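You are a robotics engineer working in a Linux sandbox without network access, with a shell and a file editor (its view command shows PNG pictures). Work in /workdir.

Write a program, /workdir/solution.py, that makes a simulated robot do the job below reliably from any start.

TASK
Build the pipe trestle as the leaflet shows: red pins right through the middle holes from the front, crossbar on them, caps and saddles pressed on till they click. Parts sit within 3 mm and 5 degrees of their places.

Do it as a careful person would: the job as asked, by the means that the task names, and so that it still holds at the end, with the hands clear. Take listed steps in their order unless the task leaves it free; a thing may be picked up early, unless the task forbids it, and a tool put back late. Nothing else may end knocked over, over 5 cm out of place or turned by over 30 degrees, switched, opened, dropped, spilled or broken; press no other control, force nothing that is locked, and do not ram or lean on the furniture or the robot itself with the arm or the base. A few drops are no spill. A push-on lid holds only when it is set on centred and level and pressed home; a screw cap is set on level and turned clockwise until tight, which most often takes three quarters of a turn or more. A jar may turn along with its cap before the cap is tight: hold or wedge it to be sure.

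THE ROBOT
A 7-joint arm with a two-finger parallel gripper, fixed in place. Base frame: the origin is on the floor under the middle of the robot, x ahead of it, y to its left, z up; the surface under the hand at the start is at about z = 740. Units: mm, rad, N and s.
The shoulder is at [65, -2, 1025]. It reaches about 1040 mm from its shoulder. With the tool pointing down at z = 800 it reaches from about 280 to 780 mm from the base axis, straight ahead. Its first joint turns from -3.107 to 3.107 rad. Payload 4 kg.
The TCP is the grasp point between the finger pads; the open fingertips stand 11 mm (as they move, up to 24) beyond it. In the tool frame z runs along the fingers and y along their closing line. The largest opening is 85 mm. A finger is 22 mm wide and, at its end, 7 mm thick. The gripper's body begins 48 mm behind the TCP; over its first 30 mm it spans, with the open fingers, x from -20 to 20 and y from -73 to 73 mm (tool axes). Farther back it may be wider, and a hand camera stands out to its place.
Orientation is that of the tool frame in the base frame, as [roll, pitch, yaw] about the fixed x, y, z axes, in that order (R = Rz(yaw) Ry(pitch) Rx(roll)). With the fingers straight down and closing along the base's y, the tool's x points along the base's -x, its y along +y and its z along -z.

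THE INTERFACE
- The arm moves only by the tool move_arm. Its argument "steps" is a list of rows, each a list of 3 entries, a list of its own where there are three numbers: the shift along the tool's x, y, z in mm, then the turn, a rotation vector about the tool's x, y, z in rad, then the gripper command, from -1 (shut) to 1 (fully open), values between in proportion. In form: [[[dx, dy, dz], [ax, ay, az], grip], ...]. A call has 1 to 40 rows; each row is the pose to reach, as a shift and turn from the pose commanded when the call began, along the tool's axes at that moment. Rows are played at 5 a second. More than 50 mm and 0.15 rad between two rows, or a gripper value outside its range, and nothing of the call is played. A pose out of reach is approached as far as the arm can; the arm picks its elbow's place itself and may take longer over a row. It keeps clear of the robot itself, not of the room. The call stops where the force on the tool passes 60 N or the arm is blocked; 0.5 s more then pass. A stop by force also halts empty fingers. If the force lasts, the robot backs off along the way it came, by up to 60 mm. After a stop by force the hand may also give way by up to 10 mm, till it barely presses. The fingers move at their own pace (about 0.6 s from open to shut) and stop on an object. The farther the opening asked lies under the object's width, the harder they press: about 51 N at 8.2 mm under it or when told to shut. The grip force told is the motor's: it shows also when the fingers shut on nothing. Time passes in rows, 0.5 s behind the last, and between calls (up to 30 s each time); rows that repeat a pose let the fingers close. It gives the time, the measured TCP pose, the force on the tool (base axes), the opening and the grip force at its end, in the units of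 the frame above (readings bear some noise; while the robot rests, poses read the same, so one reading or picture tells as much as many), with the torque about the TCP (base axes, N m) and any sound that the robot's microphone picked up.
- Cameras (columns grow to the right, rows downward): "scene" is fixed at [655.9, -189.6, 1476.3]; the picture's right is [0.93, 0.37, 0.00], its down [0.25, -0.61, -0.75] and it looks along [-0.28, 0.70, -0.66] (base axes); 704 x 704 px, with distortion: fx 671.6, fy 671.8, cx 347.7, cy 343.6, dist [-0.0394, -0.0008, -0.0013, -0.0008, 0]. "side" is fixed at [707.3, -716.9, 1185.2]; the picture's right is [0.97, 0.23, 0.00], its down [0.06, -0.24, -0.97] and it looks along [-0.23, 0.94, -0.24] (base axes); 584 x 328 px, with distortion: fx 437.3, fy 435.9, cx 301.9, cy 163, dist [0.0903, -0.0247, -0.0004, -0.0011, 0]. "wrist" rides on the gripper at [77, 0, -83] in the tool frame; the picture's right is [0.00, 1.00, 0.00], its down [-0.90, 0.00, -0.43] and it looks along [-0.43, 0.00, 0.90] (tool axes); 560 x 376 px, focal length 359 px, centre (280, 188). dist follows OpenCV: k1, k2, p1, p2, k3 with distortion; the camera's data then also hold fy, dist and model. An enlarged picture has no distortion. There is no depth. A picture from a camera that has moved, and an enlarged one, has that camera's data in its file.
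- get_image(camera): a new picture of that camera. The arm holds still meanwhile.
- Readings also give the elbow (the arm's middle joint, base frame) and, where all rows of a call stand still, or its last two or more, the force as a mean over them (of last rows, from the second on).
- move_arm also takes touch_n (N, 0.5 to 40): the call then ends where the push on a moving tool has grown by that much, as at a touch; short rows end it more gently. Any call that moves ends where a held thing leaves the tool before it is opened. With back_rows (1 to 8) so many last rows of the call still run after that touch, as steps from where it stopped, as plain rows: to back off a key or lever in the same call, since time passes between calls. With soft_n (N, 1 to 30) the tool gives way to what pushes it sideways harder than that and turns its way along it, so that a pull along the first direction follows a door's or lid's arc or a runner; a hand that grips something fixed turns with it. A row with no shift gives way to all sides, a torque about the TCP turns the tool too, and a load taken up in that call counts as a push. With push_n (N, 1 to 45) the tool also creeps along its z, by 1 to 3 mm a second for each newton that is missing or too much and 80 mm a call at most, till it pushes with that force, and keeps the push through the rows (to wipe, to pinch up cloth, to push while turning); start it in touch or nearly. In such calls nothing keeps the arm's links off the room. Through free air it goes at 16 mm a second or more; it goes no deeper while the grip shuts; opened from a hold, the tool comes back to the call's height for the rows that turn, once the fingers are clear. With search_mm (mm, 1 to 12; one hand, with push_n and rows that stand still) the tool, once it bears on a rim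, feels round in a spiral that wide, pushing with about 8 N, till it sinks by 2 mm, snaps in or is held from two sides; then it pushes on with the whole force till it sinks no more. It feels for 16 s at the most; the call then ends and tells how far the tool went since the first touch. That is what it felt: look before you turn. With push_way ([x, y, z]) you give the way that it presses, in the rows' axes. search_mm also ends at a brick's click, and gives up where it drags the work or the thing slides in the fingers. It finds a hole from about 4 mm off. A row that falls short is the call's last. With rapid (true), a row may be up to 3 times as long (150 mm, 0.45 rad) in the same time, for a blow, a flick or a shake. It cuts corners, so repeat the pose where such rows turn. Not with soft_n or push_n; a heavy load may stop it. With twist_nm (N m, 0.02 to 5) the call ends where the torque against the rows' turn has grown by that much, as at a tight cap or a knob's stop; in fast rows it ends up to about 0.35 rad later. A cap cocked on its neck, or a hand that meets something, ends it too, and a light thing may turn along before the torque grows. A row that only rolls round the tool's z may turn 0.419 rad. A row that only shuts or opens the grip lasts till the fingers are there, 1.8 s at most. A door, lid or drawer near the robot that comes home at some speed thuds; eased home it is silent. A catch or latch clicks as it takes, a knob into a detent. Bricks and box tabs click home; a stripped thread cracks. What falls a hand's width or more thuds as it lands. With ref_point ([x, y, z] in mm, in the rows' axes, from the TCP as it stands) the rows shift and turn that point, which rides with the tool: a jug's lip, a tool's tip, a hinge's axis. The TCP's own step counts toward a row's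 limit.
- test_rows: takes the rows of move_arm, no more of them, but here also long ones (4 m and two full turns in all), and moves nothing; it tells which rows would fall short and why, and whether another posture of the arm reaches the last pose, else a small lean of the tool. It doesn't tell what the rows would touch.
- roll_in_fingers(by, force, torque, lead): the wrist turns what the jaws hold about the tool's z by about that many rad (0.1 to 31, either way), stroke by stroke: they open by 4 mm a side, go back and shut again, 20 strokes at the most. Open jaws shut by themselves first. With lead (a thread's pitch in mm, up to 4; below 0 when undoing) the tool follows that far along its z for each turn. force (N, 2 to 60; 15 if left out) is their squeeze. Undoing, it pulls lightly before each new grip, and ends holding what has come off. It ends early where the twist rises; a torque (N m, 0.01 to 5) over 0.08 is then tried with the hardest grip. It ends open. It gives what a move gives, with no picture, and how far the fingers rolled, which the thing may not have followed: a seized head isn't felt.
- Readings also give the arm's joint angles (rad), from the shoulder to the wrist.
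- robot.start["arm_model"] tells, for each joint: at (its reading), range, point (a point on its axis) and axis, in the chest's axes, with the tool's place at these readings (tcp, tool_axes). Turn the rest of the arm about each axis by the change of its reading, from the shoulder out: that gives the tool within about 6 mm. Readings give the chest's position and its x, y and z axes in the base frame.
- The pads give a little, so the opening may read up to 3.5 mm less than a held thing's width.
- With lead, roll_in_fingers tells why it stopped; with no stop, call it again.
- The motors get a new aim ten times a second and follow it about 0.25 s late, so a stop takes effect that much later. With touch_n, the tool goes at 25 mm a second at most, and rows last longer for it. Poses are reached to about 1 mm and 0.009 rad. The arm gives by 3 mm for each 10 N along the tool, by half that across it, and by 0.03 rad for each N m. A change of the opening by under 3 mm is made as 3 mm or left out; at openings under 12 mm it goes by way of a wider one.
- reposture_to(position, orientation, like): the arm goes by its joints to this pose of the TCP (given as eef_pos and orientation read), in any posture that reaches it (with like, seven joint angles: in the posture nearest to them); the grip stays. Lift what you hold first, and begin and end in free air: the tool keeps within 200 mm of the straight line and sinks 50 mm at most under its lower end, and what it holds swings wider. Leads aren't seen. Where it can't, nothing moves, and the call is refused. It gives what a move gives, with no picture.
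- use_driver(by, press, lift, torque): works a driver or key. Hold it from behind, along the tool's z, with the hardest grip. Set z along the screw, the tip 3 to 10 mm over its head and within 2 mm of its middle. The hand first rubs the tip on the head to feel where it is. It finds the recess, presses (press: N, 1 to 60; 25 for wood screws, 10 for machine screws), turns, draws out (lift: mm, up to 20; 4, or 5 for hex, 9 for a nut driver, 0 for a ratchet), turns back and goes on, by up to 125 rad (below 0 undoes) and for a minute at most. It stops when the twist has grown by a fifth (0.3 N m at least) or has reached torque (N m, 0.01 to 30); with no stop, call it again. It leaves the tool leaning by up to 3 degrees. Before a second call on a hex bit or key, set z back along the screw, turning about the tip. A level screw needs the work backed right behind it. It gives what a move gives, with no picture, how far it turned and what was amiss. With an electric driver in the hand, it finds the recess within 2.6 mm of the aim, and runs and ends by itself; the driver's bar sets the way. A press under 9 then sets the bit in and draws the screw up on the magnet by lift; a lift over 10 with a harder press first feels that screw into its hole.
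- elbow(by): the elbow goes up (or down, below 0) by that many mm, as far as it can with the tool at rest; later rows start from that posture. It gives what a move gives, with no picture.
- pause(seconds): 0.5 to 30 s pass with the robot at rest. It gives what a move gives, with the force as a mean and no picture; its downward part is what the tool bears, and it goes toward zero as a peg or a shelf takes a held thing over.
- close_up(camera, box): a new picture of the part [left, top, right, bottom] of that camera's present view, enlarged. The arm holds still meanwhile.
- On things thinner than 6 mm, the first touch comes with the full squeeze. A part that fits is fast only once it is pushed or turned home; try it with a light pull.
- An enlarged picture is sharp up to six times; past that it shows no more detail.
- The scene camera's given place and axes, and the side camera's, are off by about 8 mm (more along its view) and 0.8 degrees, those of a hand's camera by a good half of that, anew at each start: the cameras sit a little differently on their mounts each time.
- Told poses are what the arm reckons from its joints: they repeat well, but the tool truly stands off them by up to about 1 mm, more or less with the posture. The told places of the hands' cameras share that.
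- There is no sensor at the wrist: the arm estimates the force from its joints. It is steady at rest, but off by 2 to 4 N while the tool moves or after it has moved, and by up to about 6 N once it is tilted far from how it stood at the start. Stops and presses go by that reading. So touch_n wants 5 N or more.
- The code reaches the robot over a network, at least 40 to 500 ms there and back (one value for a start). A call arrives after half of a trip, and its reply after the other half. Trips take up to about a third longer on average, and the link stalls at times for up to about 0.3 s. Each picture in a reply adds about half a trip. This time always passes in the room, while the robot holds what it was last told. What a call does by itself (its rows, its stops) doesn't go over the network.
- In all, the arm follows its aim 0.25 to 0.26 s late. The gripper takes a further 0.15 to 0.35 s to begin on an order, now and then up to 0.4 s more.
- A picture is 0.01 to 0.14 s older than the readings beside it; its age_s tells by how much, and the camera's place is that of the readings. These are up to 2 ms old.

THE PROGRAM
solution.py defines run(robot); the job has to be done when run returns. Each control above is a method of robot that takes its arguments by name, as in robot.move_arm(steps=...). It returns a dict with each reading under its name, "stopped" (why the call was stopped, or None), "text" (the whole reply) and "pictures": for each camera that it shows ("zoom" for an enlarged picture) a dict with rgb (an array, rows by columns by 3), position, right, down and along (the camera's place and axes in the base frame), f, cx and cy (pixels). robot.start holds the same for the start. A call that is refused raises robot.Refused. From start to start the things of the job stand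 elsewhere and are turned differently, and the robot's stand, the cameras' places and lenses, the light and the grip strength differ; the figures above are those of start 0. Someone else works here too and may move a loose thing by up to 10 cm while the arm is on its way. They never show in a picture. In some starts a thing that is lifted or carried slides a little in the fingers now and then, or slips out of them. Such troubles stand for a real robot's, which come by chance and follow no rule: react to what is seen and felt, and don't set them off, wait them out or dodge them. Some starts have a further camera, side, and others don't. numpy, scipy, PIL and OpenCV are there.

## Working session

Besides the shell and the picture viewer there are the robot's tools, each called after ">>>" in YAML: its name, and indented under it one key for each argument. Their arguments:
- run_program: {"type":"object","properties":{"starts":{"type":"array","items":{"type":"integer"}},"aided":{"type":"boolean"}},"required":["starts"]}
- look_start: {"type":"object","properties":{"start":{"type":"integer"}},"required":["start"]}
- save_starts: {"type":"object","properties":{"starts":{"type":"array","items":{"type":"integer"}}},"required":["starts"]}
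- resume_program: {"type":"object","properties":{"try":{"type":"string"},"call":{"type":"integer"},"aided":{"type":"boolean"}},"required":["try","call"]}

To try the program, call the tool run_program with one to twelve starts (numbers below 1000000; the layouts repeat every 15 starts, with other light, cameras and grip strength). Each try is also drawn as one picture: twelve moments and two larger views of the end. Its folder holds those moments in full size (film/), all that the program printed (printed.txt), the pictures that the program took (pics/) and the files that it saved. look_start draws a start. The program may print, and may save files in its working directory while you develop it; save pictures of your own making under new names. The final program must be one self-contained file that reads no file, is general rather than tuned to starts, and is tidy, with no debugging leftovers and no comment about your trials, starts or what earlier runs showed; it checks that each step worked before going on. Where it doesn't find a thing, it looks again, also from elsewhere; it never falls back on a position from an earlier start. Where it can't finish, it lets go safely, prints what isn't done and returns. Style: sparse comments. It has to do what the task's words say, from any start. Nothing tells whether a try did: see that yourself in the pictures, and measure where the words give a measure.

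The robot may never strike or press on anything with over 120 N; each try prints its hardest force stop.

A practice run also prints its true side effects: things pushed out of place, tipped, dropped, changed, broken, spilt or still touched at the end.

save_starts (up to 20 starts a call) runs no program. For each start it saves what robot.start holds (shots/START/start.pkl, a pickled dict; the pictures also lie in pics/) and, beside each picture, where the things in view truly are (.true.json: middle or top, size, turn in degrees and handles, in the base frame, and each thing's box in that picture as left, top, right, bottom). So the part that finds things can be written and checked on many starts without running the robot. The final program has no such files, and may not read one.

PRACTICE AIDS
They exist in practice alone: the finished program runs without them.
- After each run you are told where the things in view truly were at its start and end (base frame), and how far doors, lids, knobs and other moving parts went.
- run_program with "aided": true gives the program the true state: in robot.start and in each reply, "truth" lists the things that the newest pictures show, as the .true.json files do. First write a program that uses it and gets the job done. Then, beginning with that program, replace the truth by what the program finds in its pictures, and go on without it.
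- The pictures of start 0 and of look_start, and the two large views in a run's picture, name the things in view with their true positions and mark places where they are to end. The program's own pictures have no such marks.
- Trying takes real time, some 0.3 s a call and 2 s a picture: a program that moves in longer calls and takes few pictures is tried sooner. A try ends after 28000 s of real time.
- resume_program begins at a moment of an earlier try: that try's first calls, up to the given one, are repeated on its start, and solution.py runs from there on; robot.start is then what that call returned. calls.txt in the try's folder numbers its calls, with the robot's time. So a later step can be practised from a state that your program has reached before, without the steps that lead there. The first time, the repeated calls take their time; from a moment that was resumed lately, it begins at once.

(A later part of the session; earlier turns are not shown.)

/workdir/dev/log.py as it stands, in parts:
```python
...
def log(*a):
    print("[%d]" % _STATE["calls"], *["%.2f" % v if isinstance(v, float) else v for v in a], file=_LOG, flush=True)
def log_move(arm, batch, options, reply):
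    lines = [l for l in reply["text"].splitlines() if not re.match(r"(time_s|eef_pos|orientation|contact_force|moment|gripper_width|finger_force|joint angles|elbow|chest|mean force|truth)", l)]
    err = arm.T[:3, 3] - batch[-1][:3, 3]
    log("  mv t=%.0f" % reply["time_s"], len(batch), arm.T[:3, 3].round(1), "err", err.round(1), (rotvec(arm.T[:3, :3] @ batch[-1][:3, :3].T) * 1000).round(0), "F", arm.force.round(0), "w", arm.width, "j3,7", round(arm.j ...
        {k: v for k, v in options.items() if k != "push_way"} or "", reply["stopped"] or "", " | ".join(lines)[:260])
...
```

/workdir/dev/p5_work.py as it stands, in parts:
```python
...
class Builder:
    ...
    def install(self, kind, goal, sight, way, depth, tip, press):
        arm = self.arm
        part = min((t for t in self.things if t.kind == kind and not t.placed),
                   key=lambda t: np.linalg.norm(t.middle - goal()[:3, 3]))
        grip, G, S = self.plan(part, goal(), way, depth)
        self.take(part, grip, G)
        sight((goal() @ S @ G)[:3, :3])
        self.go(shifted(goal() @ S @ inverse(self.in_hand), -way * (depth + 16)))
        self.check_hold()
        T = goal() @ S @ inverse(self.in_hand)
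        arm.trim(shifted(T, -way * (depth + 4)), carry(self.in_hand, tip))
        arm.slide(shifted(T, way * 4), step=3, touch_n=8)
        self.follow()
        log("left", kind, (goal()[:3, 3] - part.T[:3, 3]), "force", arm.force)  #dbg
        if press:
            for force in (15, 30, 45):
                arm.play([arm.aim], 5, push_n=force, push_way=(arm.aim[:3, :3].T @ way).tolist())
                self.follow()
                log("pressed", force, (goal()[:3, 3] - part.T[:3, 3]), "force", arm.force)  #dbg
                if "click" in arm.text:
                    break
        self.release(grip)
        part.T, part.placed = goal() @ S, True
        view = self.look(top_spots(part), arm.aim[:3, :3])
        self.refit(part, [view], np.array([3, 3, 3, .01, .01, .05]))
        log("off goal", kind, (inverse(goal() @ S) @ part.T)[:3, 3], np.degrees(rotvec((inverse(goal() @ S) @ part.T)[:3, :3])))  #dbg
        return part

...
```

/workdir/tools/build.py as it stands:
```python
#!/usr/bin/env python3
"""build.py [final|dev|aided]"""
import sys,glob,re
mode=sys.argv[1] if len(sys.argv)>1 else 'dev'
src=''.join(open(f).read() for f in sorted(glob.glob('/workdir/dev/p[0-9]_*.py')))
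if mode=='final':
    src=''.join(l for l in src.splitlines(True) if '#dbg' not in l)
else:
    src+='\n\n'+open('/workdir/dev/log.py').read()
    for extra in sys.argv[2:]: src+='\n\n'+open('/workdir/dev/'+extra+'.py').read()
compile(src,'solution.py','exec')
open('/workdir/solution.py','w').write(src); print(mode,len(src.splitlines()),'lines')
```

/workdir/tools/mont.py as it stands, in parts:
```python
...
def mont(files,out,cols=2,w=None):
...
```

```bash
cd /workdir && grep -v "  mv " runs/008_start3/log.txt | cut -c1-170; grep "  mv " runs/008_start3/log.txt | grep -E "touch_n|push_n" | cut -c1-330 | sed -n '1,4p;11,22p'
```

```text
[4] survey 10
[24] fit#1 foot (550.8 112.4 767.1) yaw -114.1 tilt 0.0 sc 0.92 sh 0.85 true [552.0, 112.0, 767.0] -114.0
[24] mount 8 [ 1.85  5.39 -0.19] [ 0.23 -0.3   0.14]
[24] plan post tilt 0.00 cost -16.64 spins 0.58 0.78
[28] fit#2 post (573.6 333.3 825.0) yaw 66.0 tilt 0.0 sc 1.00 sh 0.64 true [575.0, 333.0, 825.0] 66.0
[35] fit#3 foot (550.5 111.6 767.1) yaw -114.1 tilt 0.0 sc 0.73 sh 0.27 true [552.0, 112.0, 767.0] -114.0
[37] fit#4 post (591.7 202.7 894.4) yaw 65.8 tilt 0.2 sc 0.85 sh 0.78 true [593.0, 203.0, 894.0] 66.0
[37] hold free post shift [ 0.06 -0.1   0.01] turn [-0.07  0.04 -0.04] sc 0.85
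[37] fit#5 post (591.7 202.7 894.4) yaw 65.8 tilt 0.1 sc 0.86 sh 0.78 true [593.0, 203.0, 894.0] 66.0
[37] hold firm post shift [ 0.02 -0.11  0.  ] turn [ 0. -0. -0.] sc 0.86
[39] left post [-0.31 -0.42  0.18] force [-0.1 -1.8 -0.2]
[43] fit#6 post (591.7 203.6 836.9) yaw 65.9 tilt 0.1 sc 0.80 sh 0.64 true [593.0, 203.0, 837.0] 66.0
[43] off goal post [ 0.86 -0.02 -0.19] [ 0.06 -0.02  0.01]
[43] plan post tilt 0.00 cost -17.26 spins -0.28 -0.47
[45] fit#7 post (373.4 -16.2 825.0) yaw -108.9 tilt 0.0 sc 1.00 sh 0.64 true [374.0, -17.0, 825.0] -109.0
[52] fit#8 foot (551.0 112.4 767.1) yaw -114.1 tilt 0.0 sc 0.71 sh 0.23 true [552.0, 112.0, 767.0] -114.0
[54] fit#9 post (510.7 21.3 896.0) yaw -114.2 tilt 0.1 sc 0.90 sh 0.78 true [511.0, 21.0, 895.0] -114.0
[54] hold free post shift [ 0.1  -0.02 -0.65] turn [-0.14 -0.03  0.03] sc 0.90
[54] fit#10 post (510.2 21.7 895.3) yaw -114.1 tilt 0.1 sc 0.83 sh 0.75 true [511.0, 21.0, 895.0] -114.0
[54] hold firm post shift [-0.54 -0.21  0.  ] turn [-0.   -0.   -0.09] sc 0.83
[56] left post [ 0.09 -0.49  0.58] force [ 0.3 -2.3  0.1]
[60] fit#11 post (510.1 21.4 837.3) yaw -114.1 tilt 0.1 sc 0.99 sh 0.64 true [511.0, 21.0, 837.0] -114.0
[60] off goal post [-0.07 -0.28  0.25] [-0.05 -0.12 -0.06]
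[60] plan pin tilt 0.00 cost -15.09 spins 0.32 -0.84
[62] fit#12 pin (402.9 -172.8 755.0) yaw -99.9 tilt 0.0 sc 0.96 sh 1.00 true [404.0, -174.0, 755.0] -100.0
[70] fit#13 post (591.9 203.8 837.0) yaw 65.8 tilt 0.0 sc 0.96 sh 0.66 true [593.0, 203.0, 837.0] 66.0
[72] fit#14 pin (526.2 233.0 843.4) yaw -114.0 tilt 7.1 sc 0.69 sh 0.79 true [527.0, 233.0, 847.0] -114.0
[72] hold free pin shift [0.21 0.24 3.57] turn [-0.01 -7.08 -0.1 ] sc 0.69
[72] fit#15 pin (526.1 233.3 847.0) yaw -114.1 tilt 0.0 sc 0.62 sh 0.81 true [527.0, 233.0, 847.0] -114.0
[72] hold firm pin shift [ 0.06  0.05 -0.  ] turn [-0. -0. -0.] sc 0.62
[74] left pin [-1.36 -0.12  0.03] force [-4.4 -2.3  3.2]
[78] fit#16 pin (581.1 209.3 847.2) yaw -114.2 tilt 0.0 sc 0.87 sh 0.19 true [582.0, 209.0, 846.0] -114.0
[78] off goal pin [-0.64 -0.56  0.22] [ 0.01 -0.   -0.08]
[78] plan pin tilt 0.00 cost -17.01 spins 0.47 -0.51
[81] fit#17 pin (392.8 -231.7 755.0) yaw -99.9 tilt 0.0 sc 0.95 sh 1.00 true [393.0, -233.0, 755.0] -100.0
[89] fit#18 post (510.1 21.3 837.0) yaw -114.2 tilt 0.0 sc 0.98 sh 0.67 true [511.0, 21.0, 837.0] -114.0
[91] fit#19 pin (443.2 50.5 841.7) yaw -114.1 tilt 9.1 sc 0.67 sh 0.79 true [445.0, 50.0, 847.0] -114.0
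[91] hold free pin shift [-0.82  0.41  5.57] turn [-0.02 -8.93  0.05] sc 0.67
[91] fit#20 pin (444.5 50.4 847.3) yaw -114.1 tilt 0.3 sc 0.76 sh 0.81 true [445.0, 50.0, 847.0] -114.0
[91] hold firm pin shift [ 0.3   0.02 -0.  ] turn [0.   0.   0.12] sc 0.76
[95] left pin [-1.39  0.55  0.25] force [-1.4 -2.   2.2]
[99] fit#21 pin (499.3 26.0 847.6) yaw -113.4 tilt 0.0 sc 0.68 sh 0.24 true [500.0, 26.0, 846.0] -114.0
[99] off goal pin [ 0.44 -0.24  0.56] [0.01 0.   0.64]
[99] plan crossbar tilt 0.00 cost -16.15 spins 0.93 0.92
[102] fit#22 crossbar (373.8 333.8 758.0) yaw -80.4 tilt 0.0 sc 0.89 sh 0.78 true [375.0, 335.0, 758.0] -80.0
[109] fit#23 post (591.7 203.6 837.0) yaw 65.9 tilt 0.0 sc 1.00 sh 0.63 true [593.0, 203.0, 837.0] 66.0
[111] fit#24 post (510.2 20.6 837.0) yaw -114.3 tilt 0.0 sc 1.00 sh 0.62 true [511.0, 21.0, 837.0] -114.0
[113] fit#25 crossbar (551.7 113.6 957.5) yaw -114.3 tilt 0.8 sc 0.76 sh 0.26 true [552.0, 112.0, 957.0] -114.0
[113] hold free crossbar shift [ 1.13  0.04 -0.73] turn [-0.01  0.8   0.15] sc 0.76
[113] fit#26 crossbar (551.4 113.0 956.8) yaw -114.1 tilt 0.1 sc 0.75 sh 0.27 true [552.0, 112.0, 957.0] -114.0
[113] hold firm crossbar shift [ 0.5  -0.06 -0.  ] turn [-0.   -0.    0.01] sc 0.75
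[119] left crossbar [-0.92 -0.22  0.1 ] force [-2.3 -2.5  4.6]
[123] fit#27 crossbar (551.2 112.5 868.3) yaw -114.1 tilt 0.2 sc 0.73 sh 0.65 true [552.0, 112.0, 869.0] -114.0
[123] off goal crossbar [-0.52  0.04 -1.21] [-0.19  0.01 -0.12]
[123] plan cap tilt 0.00 cost -15.67 spins 0.55 0.78
[126] fit#28 cap (547.6 -171.1 750.5) yaw -78.1 tilt 0.0 sc 0.99 sh 1.00 true [548.0, -172.0, 750.0] -78.0
[134] fit#29 post (591.6 203.5 837.0) yaw 65.7 tilt 0.0 sc 0.77 sh 0.81 true [593.0, 203.0, 837.0] 66.0
[136] fit#30 cap (593.0 203.5 948.0) yaw -24.4 tilt 0.1 sc 0.72 sh 0.64 true [594.0, 203.0, 948.0] -24.0
[136] hold free cap shift [-0.28 -0.14  0.21] turn [ 0.02  0.06 -0.08] sc 0.72
[136] fit#31 cap (593.0 203.6 948.2) yaw -24.5 tilt 0.0 sc 0.71 sh 0.64 true [594.0, 203.0, 948.0] -24.0
[136] hold firm cap shift [-0.11 -0.13  0.  ] turn [ 0.    0.   -0.04] sc 0.71
[140] left cap [-0.78 -0.45 -1.2 ] force [-1.7 -0.8  8.4]
[141] pressed 15 [-0.68 -0.35  0.1 ] force [-1.5 -3.4 13.9]
[142] pressed 30 [-1.48 -0.8   0.  ] force [-5.4 -4.6 30.2]
[143] pressed 45 [-2.45 -2.01  6.5 ] force [-8.3 -7.4 41.5]
[147] fit#32 cap (590.7 201.6 917.4) yaw -24.3 tilt 0.1 sc 0.94 sh 0.75 true [593.0, 203.0, 921.0] -24.0
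[147] off goal cap [ 0.   -2.19 -3.13] [-0.04 -0.08 -0.02]
[147] plan cap tilt 0.00 cost -15.79 spins 0.74 -0.47
[150] fit#33 cap (604.6 -247.8 750.5) yaw -71.7 tilt 0.0 sc 0.99 sh 1.00 true [605.0, -249.0, 750.0] -72.0
[160] fit#34 post (510.4 21.6 837.0) yaw -114.1 tilt 0.0 sc 0.84 sh 0.81 true [511.0, 21.0, 837.0] -114.0
[162] fit#35 cap (511.0 21.5 948.8) yaw -114.4 tilt 0.1 sc 0.72 sh 0.65 true [512.0, 21.0, 949.0] -114.0
[162] hold free cap shift [-0.15 -0.14  0.28] turn [-0.01 -0.01  0.  ] sc 0.72
[162] fit#36 cap (511.2 21.4 949.1) yaw -114.4 tilt 0.1 sc 0.73 sh 0.65 true [512.0, 21.0, 949.0] -114.0
[162] hold firm cap shift [ 0.07 -0.13 -0.  ] turn [ 0. -0. -0.] sc 0.73
[166] left cap [-0.03  0.39 -1.5 ] force [-0.9 -2.5  4. ]
[167] pressed 15 [-0.63  0.11 -1.3 ] force [-1.7 -2.9 13.9]
[168] pressed 30 [-1.17  0.48 -0.2 ] force [-6.3 -2.7 29.7]
[169] pressed 45 [-2.75  0.56  3.5 ] force [-8.1 -2.4 41. ]
[173] fit#37 cap (510.1 21.5 920.4) yaw -114.1 tilt 0.0 sc 1.00 sh 0.82 true [511.0, 21.0, 921.0] -114.0
[173] off goal cap [ 0.18 -0.19 -0.11] [-0.02 -0.03  0.01]
[173] plan saddle tilt 0.00 cost -11.82 spins 0.26 0.87
[176] fit#38 saddle (648.1 -167.3 755.5) yaw 179.3 tilt 0.0 sc 0.99 sh 1.00 true [649.0, -168.0, 755.0] 179.0
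[185] fit#39 crossbar (551.4 112.1 868.3) yaw -114.1 tilt 0.2 sc 0.75 sh 0.19 true [552.0, 112.0, 869.0] -114.0
[187] fit#40 saddle (565.6 144.8 912.5) yaw -114.2 tilt 0.7 sc 0.92 sh 0.68 true [567.0, 145.0, 913.0] -114.0
[187] hold free saddle shift [-0.71 -0.13  1.  ] turn [ 0.04 -0.63 -0.03] sc 0.92
[187] fit#41 saddle (566.0 145.3 913.5) yaw -114.3 tilt 0.1 sc 0.82 sh 0.66 true [567.0, 145.0, 913.0] -114.0
[187] hold firm saddle shift [-0.03  0.07  0.  ] turn [ 0.   -0.    0.03] sc 0.82
[192] left saddle [-0.56 -0.26 -3.21] force [ 1.3 -2.9  2.3]
[193] pressed 15 [-0.71 -1.17 -2.41] force [-2.2 -3.8 14.2]
[194] pressed 30 [-0.7  -0.89 -1.11] force [-8.3 -7.8 29.7]
[195] pressed 45 [-1.64 -2.46 11.09] force [-8.4 -4.4 37.3]
[199] fit#42 saddle (566.3 144.2 881.4) yaw -114.2 tilt 0.6 sc 0.96 sh 0.83 true [568.0, 145.0, 883.0] -114.0
[199] off goal saddle [ 0.64  0.38 -0.44] [-0.45 -0.09 -0.06]
[199] plan saddle tilt 0.00 cost -15.86 spins -1.15 0.98
[202] fit#43 saddle (688.4 -229.3 755.5) yaw -85.8 tilt 0.0 sc 0.99 sh 1.00 true [689.0, -230.0, 755.0] -86.0
[214] fit#44 crossbar (551.6 112.6 868.3) yaw -114.2 tilt 0.2 sc 0.80 sh 0.19 true [552.0, 113.0, 869.0] -114.0
[216] fit#45 saddle (537.7 79.7 912.8) yaw 65.6 tilt 7.3 sc 0.79 sh 0.72 true [538.0, 79.0, 916.0] 66.0
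[216] hold free saddle shift [ 0.02 -0.03  3.33] turn [ 0.01  7.35 -0.07] sc 0.79
[216] fit#46 saddle (537.8 79.7 916.1) yaw 65.5 tilt 0.6 sc 0.66 sh 0.65 true [538.0, 79.0, 916.0] 66.0
[216] hold firm saddle shift [0.06 0.1  0.  ] turn [-0.   -0.    0.06] sc 0.66
[220] left saddle [-0.49 -0.03 -3.42] force [ 0.9 -1.7  1.3]
[221] pressed 15 [-0.59 -0.22 -2.51] force [-2.5 -2.7 14.7]
[222] pressed 30 [-0.67 -0.21 -1.22] force [-6.2 -3.6 29.4]
[223] pressed 45 [-1.31 -1.79 11.28] force [-7.1 -3.8 34.3]
[227] fit#47 saddle (536.7 78.9 881.4) yaw 66.3 tilt 0.6 sc 0.98 sh 0.82 true [538.0, 79.0, 883.0] 66.0
[227] off goal saddle [-0.86 -0.01 -0.36] [0.43 0.1  0.53]
[227] cpu 3.56
[30]   mv t=58 3 [574.2 333.9 898.4] err [ 0.6  0.6 -0.8] [-2. -1.  3.] F [-2. -4.  3.] w 54.00 j3,7 0.05 0.60 {'touch_n': 10}  joints allow a turn about the tool's z of: [4.189, -2.793]
[39]   mv t=74 18 [591.7 202.7 911.3] err [0.4 0.  3.8] [ 2.  1. -3.] F [-0. -2. -0.] w 30.00 j3,7 0.08 0.83 {'touch_n': 8} stopped in row 18: the force on the tool changed by as much as was asked; the commanded pose now lies on the row's line, as far along as the tool got joints allow a turn about the tool's z of: [4.363, -2.79
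[47]   mv t=87 3 [373.5 -16.5 899.7] err [ 0.1 -0.3  0.5] [-0.  1.  0.] F [ 1. -2.  0.] w 53.60 j3,7 0.40 -0.13 {'touch_n': 10}  joints allow a turn about the tool's z of: [4.189, -4.887]
[56]   mv t=105 18 [510.5  20.9 911.3] err [-0.3  0.3  3.4] [ 1. -2. -0.] F [ 0. -2.  0.] w 30.00 j3,7 0.41 -0.25 {'touch_n': 8} stopped in row 18: the force on the tool changed by as much as was asked; the commanded pose now lies on the row's line, as far along as the tool got joints allow a turn about the tool's z of: [3.665, 
[119]   mv t=224 6 [551.5 111.4 882.5] err [0.9 0.2 3.9] [-0. -1. -2.] F [-2. -2.  5.] w 30.00 j3,7 0.05 0.96 {'touch_n': 8}  joints allow a turn about the tool's z of: [4.887, -2.967]
[128]   mv t=242 3 [ 547.5 -171.3  771. ] err [-0.1 -0.2 -0.2] [2. 0. 5.] F [-2. -2.  1.] w 58.90 j3,7 0.25 0.77 {'touch_n': 10}  joints allow a turn about the tool's z of: [4.538, -3.316]
[140]   mv t=262 8 [592.6 204.2 942.4] err [0.7 0.4 5.2] [ 2. -3. -3.] F [-2. -1.  8.] w 33.80 j3,7 0.07 0.81 {'touch_n': 8}  joints allow a turn about the tool's z of: [4.363, -2.793]
[141]   mv t=264 6 [592.5 204.1 941.1] err [0.6 0.3 3.9] [ 2. -3. -3.] F [-2. -3. 14.] w 33.80 j3,7 0.07 0.81 {'push_n': 15}  joints allow a turn about the tool's z of: [4.363, -2.793] | heard: snap
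[142]   mv t=266 6 [593.1 204.4 941.2] err [0.6 0.3 0.1] [ 5. -7.  2.] F [-5. -5. 30.] w 33.80 j3,7 0.07 0.82 {'push_n': 30}  joints allow a turn about the tool's z of: [4.363, -2.793]
[143]   mv t=267 6 [593.7 205.4 934.7] err [ 0.6  1.  -6.5] [  7. -12.   1.] F [-8. -7. 42.] w 33.80 j3,7 0.07 0.82 {'push_n': 45}  joints allow a turn about the tool's z of: [4.363, -2.793]
[152]   mv t=283 3 [ 603.  -247.5  770. ] err [-1.6  0.3 -1.2] [ 5.  2. -9.] F [ 0. -2.  3.] w 58.50 j3,7 0.23 0.90 {'touch_n': 10}  joints allow a turn about the tool's z of: [4.363, -2.793]
[166]   mv t=306 8 [510.5  21.  942.5] err [ 0.1 -0.4  5.5] [0. 2. 3.] F [-1. -2.  4.] w 33.80 j3,7 0.29 -0.33 {'touch_n': 8} stopped in row 7: the force on the tool changed by as much as was asked; the commanded pose now lies on the row's line, as far along as the tool got joints allow a turn about the tool's z of: [3.665, -4.5
[167]   mv t=308 6 [510.9  21.3 942.3] err [ 0.4  0.3 -0.2] [-1. -6.  0.] F [-2. -3. 14.] w 33.80 j3,7 0.29 -0.33 {'push_n': 15}  joints allow a turn about the tool's z of: [3.665, -4.538]
[168]   mv t=310 6 [511.5  20.9 941.2] err [ 0.6 -0.4 -1.1] [ 1.  2. -2.] F [-6. -3. 30.] w 33.80 j3,7 0.29 -0.33 {'push_n': 30}  joints allow a turn about the tool's z of: [3.665, -4.538] | heard: snap
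[169]   mv t=312 6 [512.6  20.8 937.5] err [ 1.1 -0.1 -3.7] [  1. -16.   0.] F [-8. -2. 41.] w 33.40 j3,7 0.29 -0.33 {'push_n': 45}  joints allow a turn about the tool's z of: [3.665, -4.538]
[178]   mv t=327 3 [ 648.3 -167.   769. ] err [ 0.2  0.3 -1.4] [ 6. -2.  4.] F [ 1. -4.  3.] w 61.60 j3,7 0.25 0.43 {'touch_n': 10}  joints allow a turn about the tool's z of: [3.84, -3.316]
```

View /workdir/runs/008_start3/film.png

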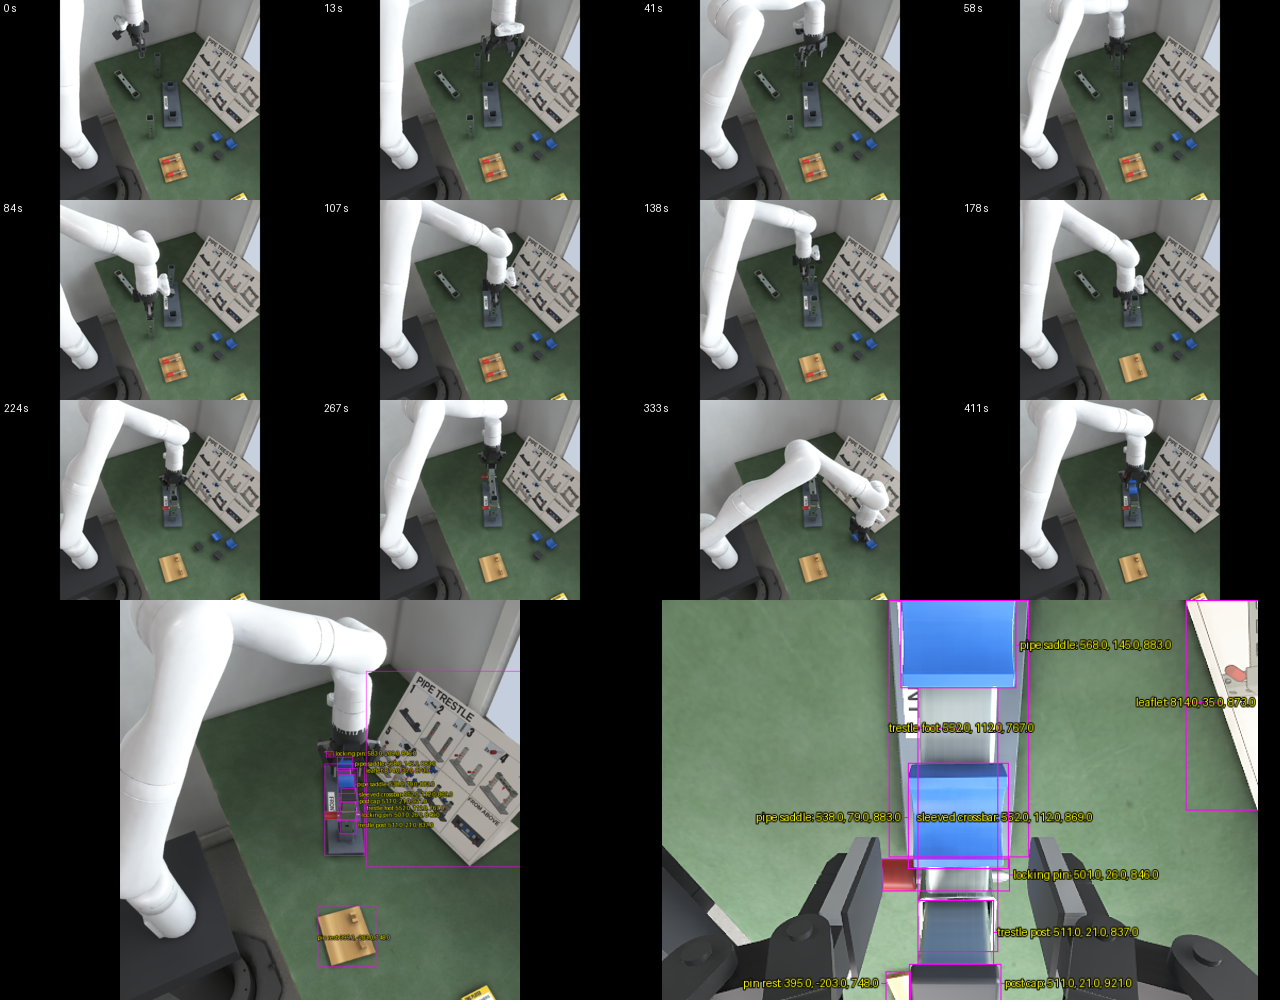

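```bash
cd /workdir && grep -E "heard" runs/008_start3/log.txt | sed -E 's/joints allow.*\]//' | cut -c1-220; grep -E "^\[(7[3-5]|9[2-6]|11[4-9]|19[1-6])\]   mv" runs/008_start3/log.txt | sed -E 's/joints allow.*\]//' | cut -c1-200
sed -i 's/|mean force|truth)/|mean force|truth|joints allow)/' dev/log.py
sed -i 's/if "click" in arm.text:/if "snap" in arm.text:/' dev/p5_work.py
python3 tools/build.py dev aided
cat > tools/brief.sh <<'E'
#!/bin/bash
# brief.sh RUN : key lines of the logs
for d in /workdir/runs/$1_start*; do echo "== $d: $(tail -n 3 $d/printed.txt | tr '\n' ' ' | cut -c1-200)"; grep -E "${2:-!!}" $d/log.txt | cut -c1-${3:-190}; done
E
chmod +x tools/brief.sh
python3 -c "
import sys;sys.path.insert(0,'tools');from mont import mont;import glob
mont([f'runs/008_start3/fit{i:03d}.jpg' for i in (3,5,6,15,16,20,26,27,31,32,41,46)],'/tmp/a.png',4,480)"
```

```text
[141]   mv t=264 6 [592.5 204.1 941.1] err [0.6 0.3 3.9] [ 2. -3. -3.] F [-2. -3. 14.] w 33.80 j3,7 0.07 0.81 {'push_n': 15}   | heard: snap
[168]   mv t=310 6 [511.5  20.9 941.2] err [ 0.6 -0.4 -1.1] [ 1.  2. -2.] F [-6. -3. 30.] w 33.80 j3,7 0.29 -0.33 {'push_n': 30}   | heard: snap
[194]   mv t=353 6 [566.9 145.8 898.1] err [ 0.1 -0.4 -1.3] [ 4.  4. -1.] F [-8. -8. 30.] w 36.90 j3,7 -0.03 0.86 {'push_n': 30}   | heard: snap
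[222]   mv t=403 6 [537.6  79.9 898. ] err [ 0.2 -0.1 -1.3] [ 3.  4. -0.] F [-6. -4. 29.] w 36.90 j3,7 -0.12 0.92 {'push_n': 30}   | heard: snap
[73]   mv t=134 4 [508.1 241.4 865.6] err [0.1 0.1 0.4] [ 0. -0.  0.] F [ 0. -4.  0.] w 17.50 j3,7 0.34 -0.70   
[74]   mv t=138 19 [554.2 221.4 865.2] err [-2.2  1.7 -0. ] [ 3.  6. -1.] F [-4. -2.  3.] w 17.50 j3,7 0.33 -0.64 {'touch_n': 8}  
[75]   mv t=140 3 [554.2 221.4 865.2] err [-2.2  1.7 -0. ] [ 1.  7. -1.] F [ 0. -3.  2.] w 30.40 j3,7 0.33 -0.64   
[92]   mv t=171 4 [426.   58.4 865.2] err [ 0.1 -0.5 -0. ] [-4.  5. -1.] F [ 0. -2.  0.] w 17.50 j3,7 0.32 -0.38   
[93]   mv t=172 4 [426.2  59.5 865.3] err [0.4 0.1 0.2] [ 1. -2. -1.] F [-0. -3.  1.] w 17.50 j3,7 0.32 -0.38   
[94]   mv t=174 4 [425.7  58.5 865.1] err [ 0.1  0.2 -0. ] [-3. -2. -1.] F [ 1. -4. -1.] w 17.50 j3,7 0.32 -0.38   
[95]   mv t=178 19 [472.2  38.3 865. ] err [-2.1  1.1 -0.2] [ 0. 10.  1.] F [-1. -2.  2.] w 17.50 j3,7 0.31 -0.31 {'touch_n': 8} stopped in row 19: the force on the tool changed by as much as was aske
[96]   mv t=180 3 [472.2  38.3 865. ] err [0. 0. 0.] [0. 0. 0.] F [-1. -3.  2.] w 30.40 j3,7 0.31 -0.31   
[114]   mv t=213 4 [550.7 110.9 958.3] err [ 0.1 -0.3  0.7] [-1. -1. -2.] F [-1. -5. -2.] w 30.00 j3,7 0.07 0.96   
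[115]   mv t=214 4 [550.1 111.2 956.6] err [-0.4 -0.3 -0.3] [-1. -1. -2.] F [-0. -6. -2.] w 30.00 j3,7 0.07 0.96   
[116]   mv t=216 4 [550.8 111.6 958.3] err [-0.3  0.4 -0.3] [-1. -1. -2.] F [ 0. -4. -2.] w 30.00 j3,7 0.07 0.96   
[117]   mv t=217 4 [550.6 111.4 957.2] err [0.2 0.6 0.3] [-1. -1. -2.] F [-0. -4. -2.] w 30.00 j3,7 0.07 0.96   
[118]   mv t=222 22 [551.2 111.2 893.1] err [ 0.6  0.  -0.1] [-1. -1. -2.] F [-0. -1. -3.] w 30.00 j3,7 0.06 0.96 {'touch_n': 8}  
[119]   mv t=224 6 [551.5 111.4 882.5] err [0.9 0.2 3.9] [-0. -1. -2.] F [-2. -2.  5.] w 30.00 j3,7 0.05 0.96 {'touch_n': 8}  
[191]   mv t=347 4 [566.3 145.3 918.3] err [1.  0.  0.4] [-4. -3. -2.] F [-0. -2.  1.] w 36.90 j3,7 -0.02 0.86   
[192]   mv t=350 10 [566.7 145.4 900.2] err [0.5 0.3 7.2] [-3. -1. -2.] F [ 1. -3.  2.] w 36.90 j3,7 -0.03 0.85 {'touch_n': 8} stopped in row 10: the force on the tool changed by as much as was asked;
[193]   mv t=352 6 [566.8 146.2 899.4] err [ 0.1  0.8 -0.8] [ 4. -2.  0.] F [-2. -4. 14.] w 36.90 j3,7 -0.03 0.85 {'push_n': 15}  
[194]   mv t=353 6 [566.9 145.8 898.1] err [ 0.1 -0.4 -1.3] [ 4.  4. -1.] F [-8. -8. 30.] w 36.90 j3,7 -0.03 0.86 {'push_n': 30}   | heard: snap
[195]   mv t=355 6 [567.7 147.2 885.9] err [  0.8   1.4 -12.2] [ 6. -5.  1.] F [-8. -4. 37.] w 36.90 j3,7 -0.04 0.86 {'push_n': 45}  
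[196]   mv t=358 3 [567.6 147.1 886.2] err [-0.1 -0.1  0.3] [4. 7. 0.] F [-1. -2.  0.] w 48.60 j3,7 -0.04 0.87   
dev 905 lines
```

View /tmp/a.png

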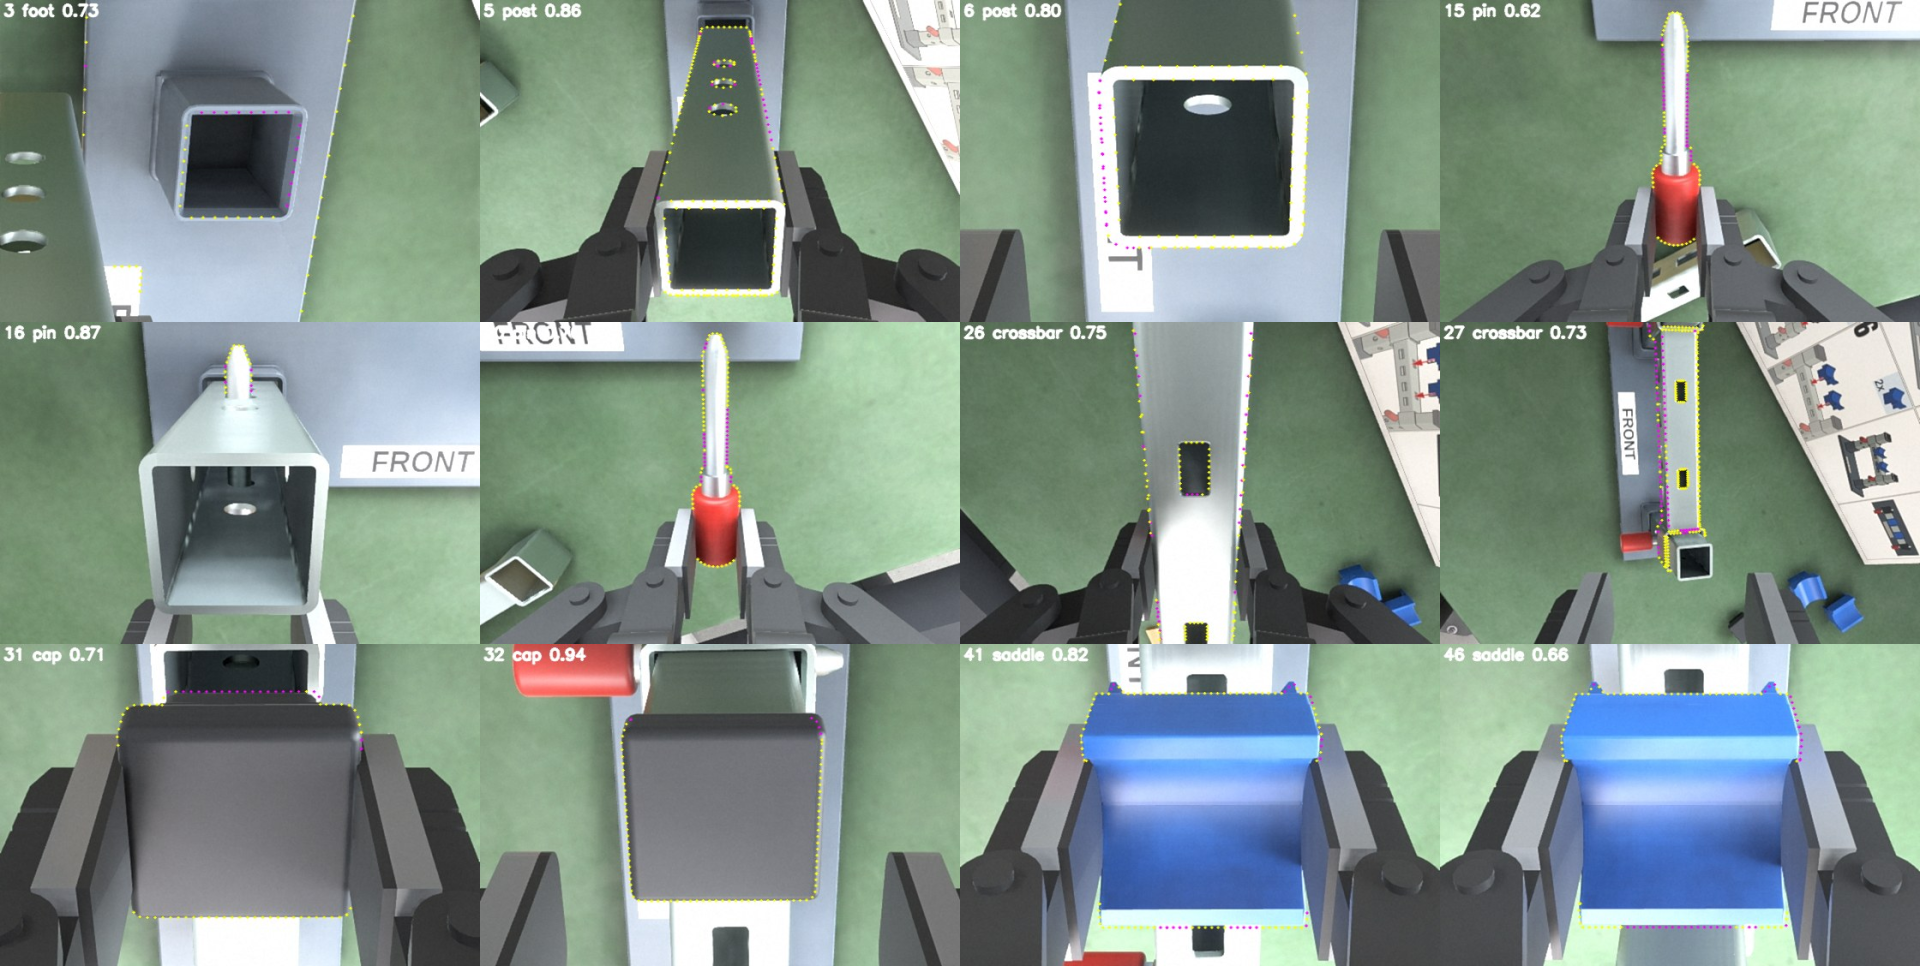

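>>> run_program:
  starts: [0,1,4,7,8,9]
  aided: true

```text
start 0: the program ran to its end; ended at 96 s after 53 calls; force stops 0; side effects: none; picture: runs/009_start0/film.png
truly, at the start (base frame, mm): trestle foot middle [503.0, 413.0, 767.0], turned -131.0 degrees; sleeved crossbar middle [372.0, 602.0, 758.0], turned -73.0 degrees; trestle post middle [349.0, 409.0, 825.0], turned -137.0 degrees; locking pin middle [552.0, 274.0, 755.0], turned -59.0 degrees; trestle post middle [191.0, 669.0, 825.0], turned -108.0 degrees; locking pin middle [582.0, 223.0, 755.0], turned -59.0 degrees; post cap middle [592.0, 366.0, 750.0], turned -29.0 degrees; pipe saddle middle [667.0, 394.0, 755.0], turned -46.0 degrees; post cap middle [674.0, 313.0, 750.0], turned 116.0 degrees; pipe saddle middle [756.0, 399.0, 755.0], turned -146.0 degrees
truly, at the end (base frame, mm): trestle foot middle [503.0, 413.0, 767.0], turned -131.0 degrees; sleeved crossbar middle [372.0, 602.0, 758.0], turned -73.0 degrees; trestle post middle [569.0, 489.0, 837.0], turned -131.0 degrees; locking pin middle [552.0, 274.0, 755.0], turned -59.0 degrees; trestle post middle [392.0, 383.0, 755.0], turned -130.0 degrees; locking pin middle [582.0, 223.0, 755.0], turned -59.0 degrees; post cap middle [592.0, 366.0, 750.0], turned -29.0 degrees; pipe saddle middle [667.0, 394.0, 755.0], turned -46.0 degrees; post cap middle [674.0, 313.0, 750.0], turned 116.0 degrees; pipe saddle middle [756.0, 399.0, 755.0], turned -146.0 degrees; pin rest middle [564.0, 247.0, 748.0], turned -59.0 degrees
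Not done: the arm was stopped on its way

start 1: the program ran to its end; ended at 113 s after 60 calls; force stops 0; side effects: none; picture: runs/009_start1/film.png
truly, at the start (base frame, mm): trestle foot middle [368.0, 491.0, 767.0], turned 138.0 degrees; sleeved crossbar middle [106.0, 583.0, 758.0], turned -40.0 degrees; trestle post middle [275.0, 399.0, 825.0], turned -101.0 degrees; locking pin middle [427.0, 222.0, 755.0], turned -65.0 degrees; trestle post middle [269.0, 714.0, 825.0], turned -109.0 degrees; locking pin middle [453.0, 167.0, 755.0], turned -65.0 degrees; post cap middle [549.0, 282.0, 750.0], turned -109.0 degrees; pipe saddle middle [592.0, 421.0, 755.0], turned -64.0 degrees; post cap middle [577.0, 216.0, 750.0], turned -47.0 degrees; pipe saddle middle [685.0, 434.0, 755.0], turned -74.0 degrees; pin rest middle [437.0, 193.0, 748.0], turned -65.0 degrees
truly, at the end (base frame, mm): trestle foot middle [368.0, 491.0, 767.0], turned 138.0 degrees; sleeved crossbar middle [106.0, 583.0, 758.0], turned -40.0 degrees; trestle post middle [442.0, 424.0, 837.0], turned -132.0 degrees; locking pin middle [427.0, 222.0, 755.0], turned -65.0 degrees; trestle post middle [294.0, 557.0, 837.0], turned -132.0 degrees; locking pin middle [453.0, 167.0, 755.0], turned -65.0 degrees; post cap middle [549.0, 282.0, 750.0], turned -109.0 degrees; pipe saddle middle [592.0, 421.0, 755.0], turned -64.0 degrees; post cap middle [577.0, 216.0, 750.0], turned -47.0 degrees; pipe saddle middle [685.0, 434.0, 755.0], turned -74.0 degrees; leaflet middle [542.0, 737.0, 873.0], turned -30.0 degrees
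Not done: no grip suits the pin

start 4: the program ran to its end; ended at 116 s after 60 calls; force stops 0; side effects: none; picture: runs/009_start4/film.png
truly, at the start (base frame, mm): trestle foot middle [451.0, 326.0, 767.0], turned 136.0 degrees; sleeved crossbar middle [227.0, 370.0, 758.0], turned 127.0 degrees; trestle post middle [217.0, 266.0, 825.0], turned -104.0 degrees; locking pin middle [545.0, 99.0, 755.0], turned -72.0 degrees; trestle post middle [283.0, 506.0, 825.0], turned 162.0 degrees; locking pin middle [564.0, 42.0, 755.0], turned -72.0 degrees; post cap middle [648.0, 170.0, 750.0], turned 177.0 degrees; pipe saddle middle [687.0, 231.0, 755.0], turned 55.0 degrees; post cap middle [743.0, 181.0, 750.0], turned -73.0 degrees; pipe saddle middle [782.0, 281.0, 755.0], turned -10.0 degrees
truly, at the end (base frame, mm): trestle foot middle [451.0, 326.0, 767.0], turned 136.0 degrees; sleeved crossbar middle [227.0, 370.0, 758.0], turned 127.0 degrees; trestle post middle [524.0, 257.0, 837.0], turned -134.0 degrees; locking pin middle [545.0, 99.0, 755.0], turned -72.0 degrees; trestle post middle [379.0, 395.0, 837.0], turned 136.0 degrees; locking pin middle [564.0, 42.0, 755.0], turned -72.0 degrees; post cap middle [648.0, 170.0, 750.0], turned 177.0 degrees; pipe saddle middle [687.0, 231.0, 755.0], turned 55.0 degrees; post cap middle [743.0, 181.0, 750.0], turned -73.0 degrees; pipe saddle middle [782.0, 281.0, 755.0], turned -10.0 degrees; leaflet middle [623.0, 521.0, 873.0], turned -47.0 degrees; pin rest middle [551.0, 69.0, 748.0], turned -72.0 degrees
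Not done: no grip suits the pin

start 7: the program ran to its end; ended at 402 s after 220 calls; force stops 0; side effects: none; picture: runs/009_start7/film.png
truly, at the start (base frame, mm): trestle foot middle [548.0, 97.0, 767.0], turned 67.0 degrees; sleeved crossbar middle [400.0, 275.0, 758.0], turned -86.0 degrees; trestle post middle [363.0, 107.0, 825.0], turned -19.0 degrees; locking pin middle [402.0, -196.0, 755.0], turned -90.0 degrees; trestle post middle [504.0, 296.0, 825.0], turned 148.0 degrees; locking pin middle [402.0, -256.0, 755.0], turned -90.0 degrees; post cap middle [489.0, -240.0, 750.0], turned -118.0 degrees; pipe saddle middle [594.0, -191.0, 755.0], turned -77.0 degrees; post cap middle [471.0, -336.0, 750.0], turned -98.0 degrees; pipe saddle middle [633.0, -321.0, 755.0], turned -97.0 degrees
truly, at the end (base frame, mm): trestle foot middle [548.0, 97.0, 767.0], turned 67.0 degrees; sleeved crossbar middle [548.0, 98.0, 869.0], turned -114.0 degrees; trestle post middle [508.0, 5.0, 837.0], turned -24.0 degrees; locking pin middle [518.0, 0.0, 846.0], turned 66.0 degrees; trestle post middle [588.0, 189.0, 837.0], turned 66.0 degrees; locking pin middle [599.0, 184.0, 846.0], turned 66.0 degrees; post cap middle [508.0, 5.0, 921.0], turned -114.0 degrees; pipe saddle middle [562.0, 131.0, 883.0], turned 66.0 degrees; post cap middle [588.0, 189.0, 921.0], turned -113.0 degrees; pipe saddle middle [533.0, 65.0, 883.0], turned 66.0 degrees; leaflet middle [800.0, -62.0, 873.0], turned -94.0 degrees; pin rest middle [399.0, -226.0, 748.0], turned -90.0 degrees
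truly, parts that move: brown sample box lid flap turns from 90 (shut) to 0 (open) degrees: 0 at the start, 0 to 0 on the way, 0 at the end; brown sample box lid turns from 90 (shut) to 0 (open) degrees: 0 at the start, 0 to 0 on the way, 0 at the end; brown sample box right lid wing turns from 90 (shut) to 0 (open) degrees: 0 at the start, 0 to 0 on the way, 0 at the end

start 8: the program ran to its end; ended at 380 s after 220 calls; force stops 0; side effects: none; picture: runs/009_start8/film.png
truly, at the start (base frame, mm): trestle foot middle [443.0, 298.0, 767.0], turned 6.0 degrees; sleeved crossbar middle [228.0, 413.0, 758.0], turned -150.0 degrees; trestle post middle [357.0, 552.0, 825.0], turned 101.0 degrees; locking pin middle [474.0, 68.0, 755.0], turned -48.0 degrees; trestle post middle [186.0, 507.0, 825.0], turned -174.0 degrees; locking pin middle [515.0, 23.0, 755.0], turned -48.0 degrees; post cap middle [583.0, 152.0, 750.0], turned 86.0 degrees; pipe saddle middle [688.0, 267.0, 755.0], turned -46.0 degrees; post cap middle [639.0, 236.0, 750.0], turned -19.0 degrees; pipe saddle middle [746.0, 238.0, 755.0], turned -30.0 degrees; pin rest middle [492.0, 43.0, 748.0], turned -48.0 degrees
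truly, at the end (base frame, mm): trestle foot middle [444.0, 305.0, 767.0], turned 8.0 degrees; sleeved crossbar middle [445.0, 306.0, 863.0], turned -172.0 degrees; trestle post middle [346.0, 291.0, 837.0], turned 8.0 degrees; locking pin middle [347.0, 278.0, 846.0], turned 5.0 degrees; trestle post middle [544.0, 320.0, 837.0], turned 98.0 degrees; locking pin middle [562.0, 228.0, 749.0], turned 2.0 degrees; post cap middle [346.0, 291.0, 927.0], turned 98.0 degrees; pipe saddle middle [506.0, 219.0, 758.0], turned -31.0 degrees; post cap middle [544.0, 311.0, 933.0], turned -82.0 degrees; pipe saddle middle [410.0, 301.0, 880.0], turned 7.0 degrees; pin rest middle [492.0, 43.0, 748.0], turned -48.0 degrees; leaflet middle [649.0, 559.0, 873.0], turned -59.0 degrees
truly, parts that move: brown sample box lid flap turns from 90 (shut) to 0 (open) degrees: 0 at the start, 0 to 0 on the way, 0 at the end; brown sample box left lid wing turns from 90 (shut) to 0 (open) degrees: 0 at the start, 0 to 0 on the way, 0 at the end; brown sample box right lid wing turns from 90 (shut) to 0 (open) degrees: 0 at the start, 0 to 0 on the way, 0 at the end

start 9: the program ran to its end; ended at 342 s after 186 calls; force stops 0; side effects: none; picture: runs/009_start9/film.png
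truly, at the start (base frame, mm): trestle foot middle [393.0, 294.0, 767.0], turned 14.0 degrees; sleeved crossbar middle [175.0, 486.0, 758.0], turned 10.0 degrees; trestle post middle [67.0, 594.0, 825.0], turned 74.0 degrees; locking pin middle [509.0, 115.0, 755.0], turned -54.0 degrees; trestle post middle [568.0, 408.0, 825.0], turned 155.0 degrees; locking pin middle [545.0, 67.0, 755.0], turned -54.0 degrees; post cap middle [592.0, 257.0, 750.0], turned -46.0 degrees; pipe saddle middle [687.0, 323.0, 755.0], turned -56.0 degrees; post cap middle [671.0, 227.0, 750.0], turned -10.0 degrees; pipe saddle middle [764.0, 271.0, 755.0], turned -32.0 degrees; leaflet middle [555.0, 614.0, 873.0], turned -43.0 degrees
truly, at the end (base frame, mm): trestle foot middle [393.0, 294.0, 767.0], turned 14.0 degrees; sleeved crossbar middle [393.0, 294.0, 869.0], turned 14.0 degrees; trestle post middle [490.0, 318.0, 837.0], turned 14.0 degrees; locking pin middle [298.0, 259.0, 846.0], turned 13.0 degrees; trestle post middle [296.0, 271.0, 837.0], turned 104.0 degrees; locking pin middle [493.0, 306.0, 846.0], turned 13.0 degrees; post cap middle [296.0, 271.0, 921.0], turned 14.0 degrees; pipe saddle middle [358.0, 286.0, 883.0], turned 13.0 degrees; post cap middle [490.0, 318.0, 921.0], turned -77.0 degrees; pipe saddle middle [764.0, 271.0, 755.0], turned -32.0 degrees; washer carton middle [824.0, 53.0, 749.0], turned 42.0 degrees; pin rest middle [525.0, 89.0, 748.0], turned -54.0 degrees; nut carton middle [746.0, -25.0, 749.0], turned 42.0 degrees; brown sample box lid flap middle [841.0, -77.0, 741.0], turned to 0.0 degrees (shut 90.0, open 0.0); leaflet middle [555.0, 614.0, 873.0], turned -43.0 degrees; brown sample box right lid wing middle [981.0, -62.0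, 741.0], turned to 0.0 degrees (shut 90.0, open 0.0)
truly, parts that move: brown sample box lid flap turns from 90 (shut) to 0 (open) degrees: 0 at the start, 0 to 0 on the way, 0 at the end; brown sample box lid turns from 90 (shut) to 0 (open) degrees: 0 at the start, 0 to 0 on the way, 0 at the end; brown sample box right lid wing turns from 90 (shut) to 0 (open) degrees: 0 at the start, 0 to 0 on the way, 0 at the end
Not done: the arm was stopped on its way
```

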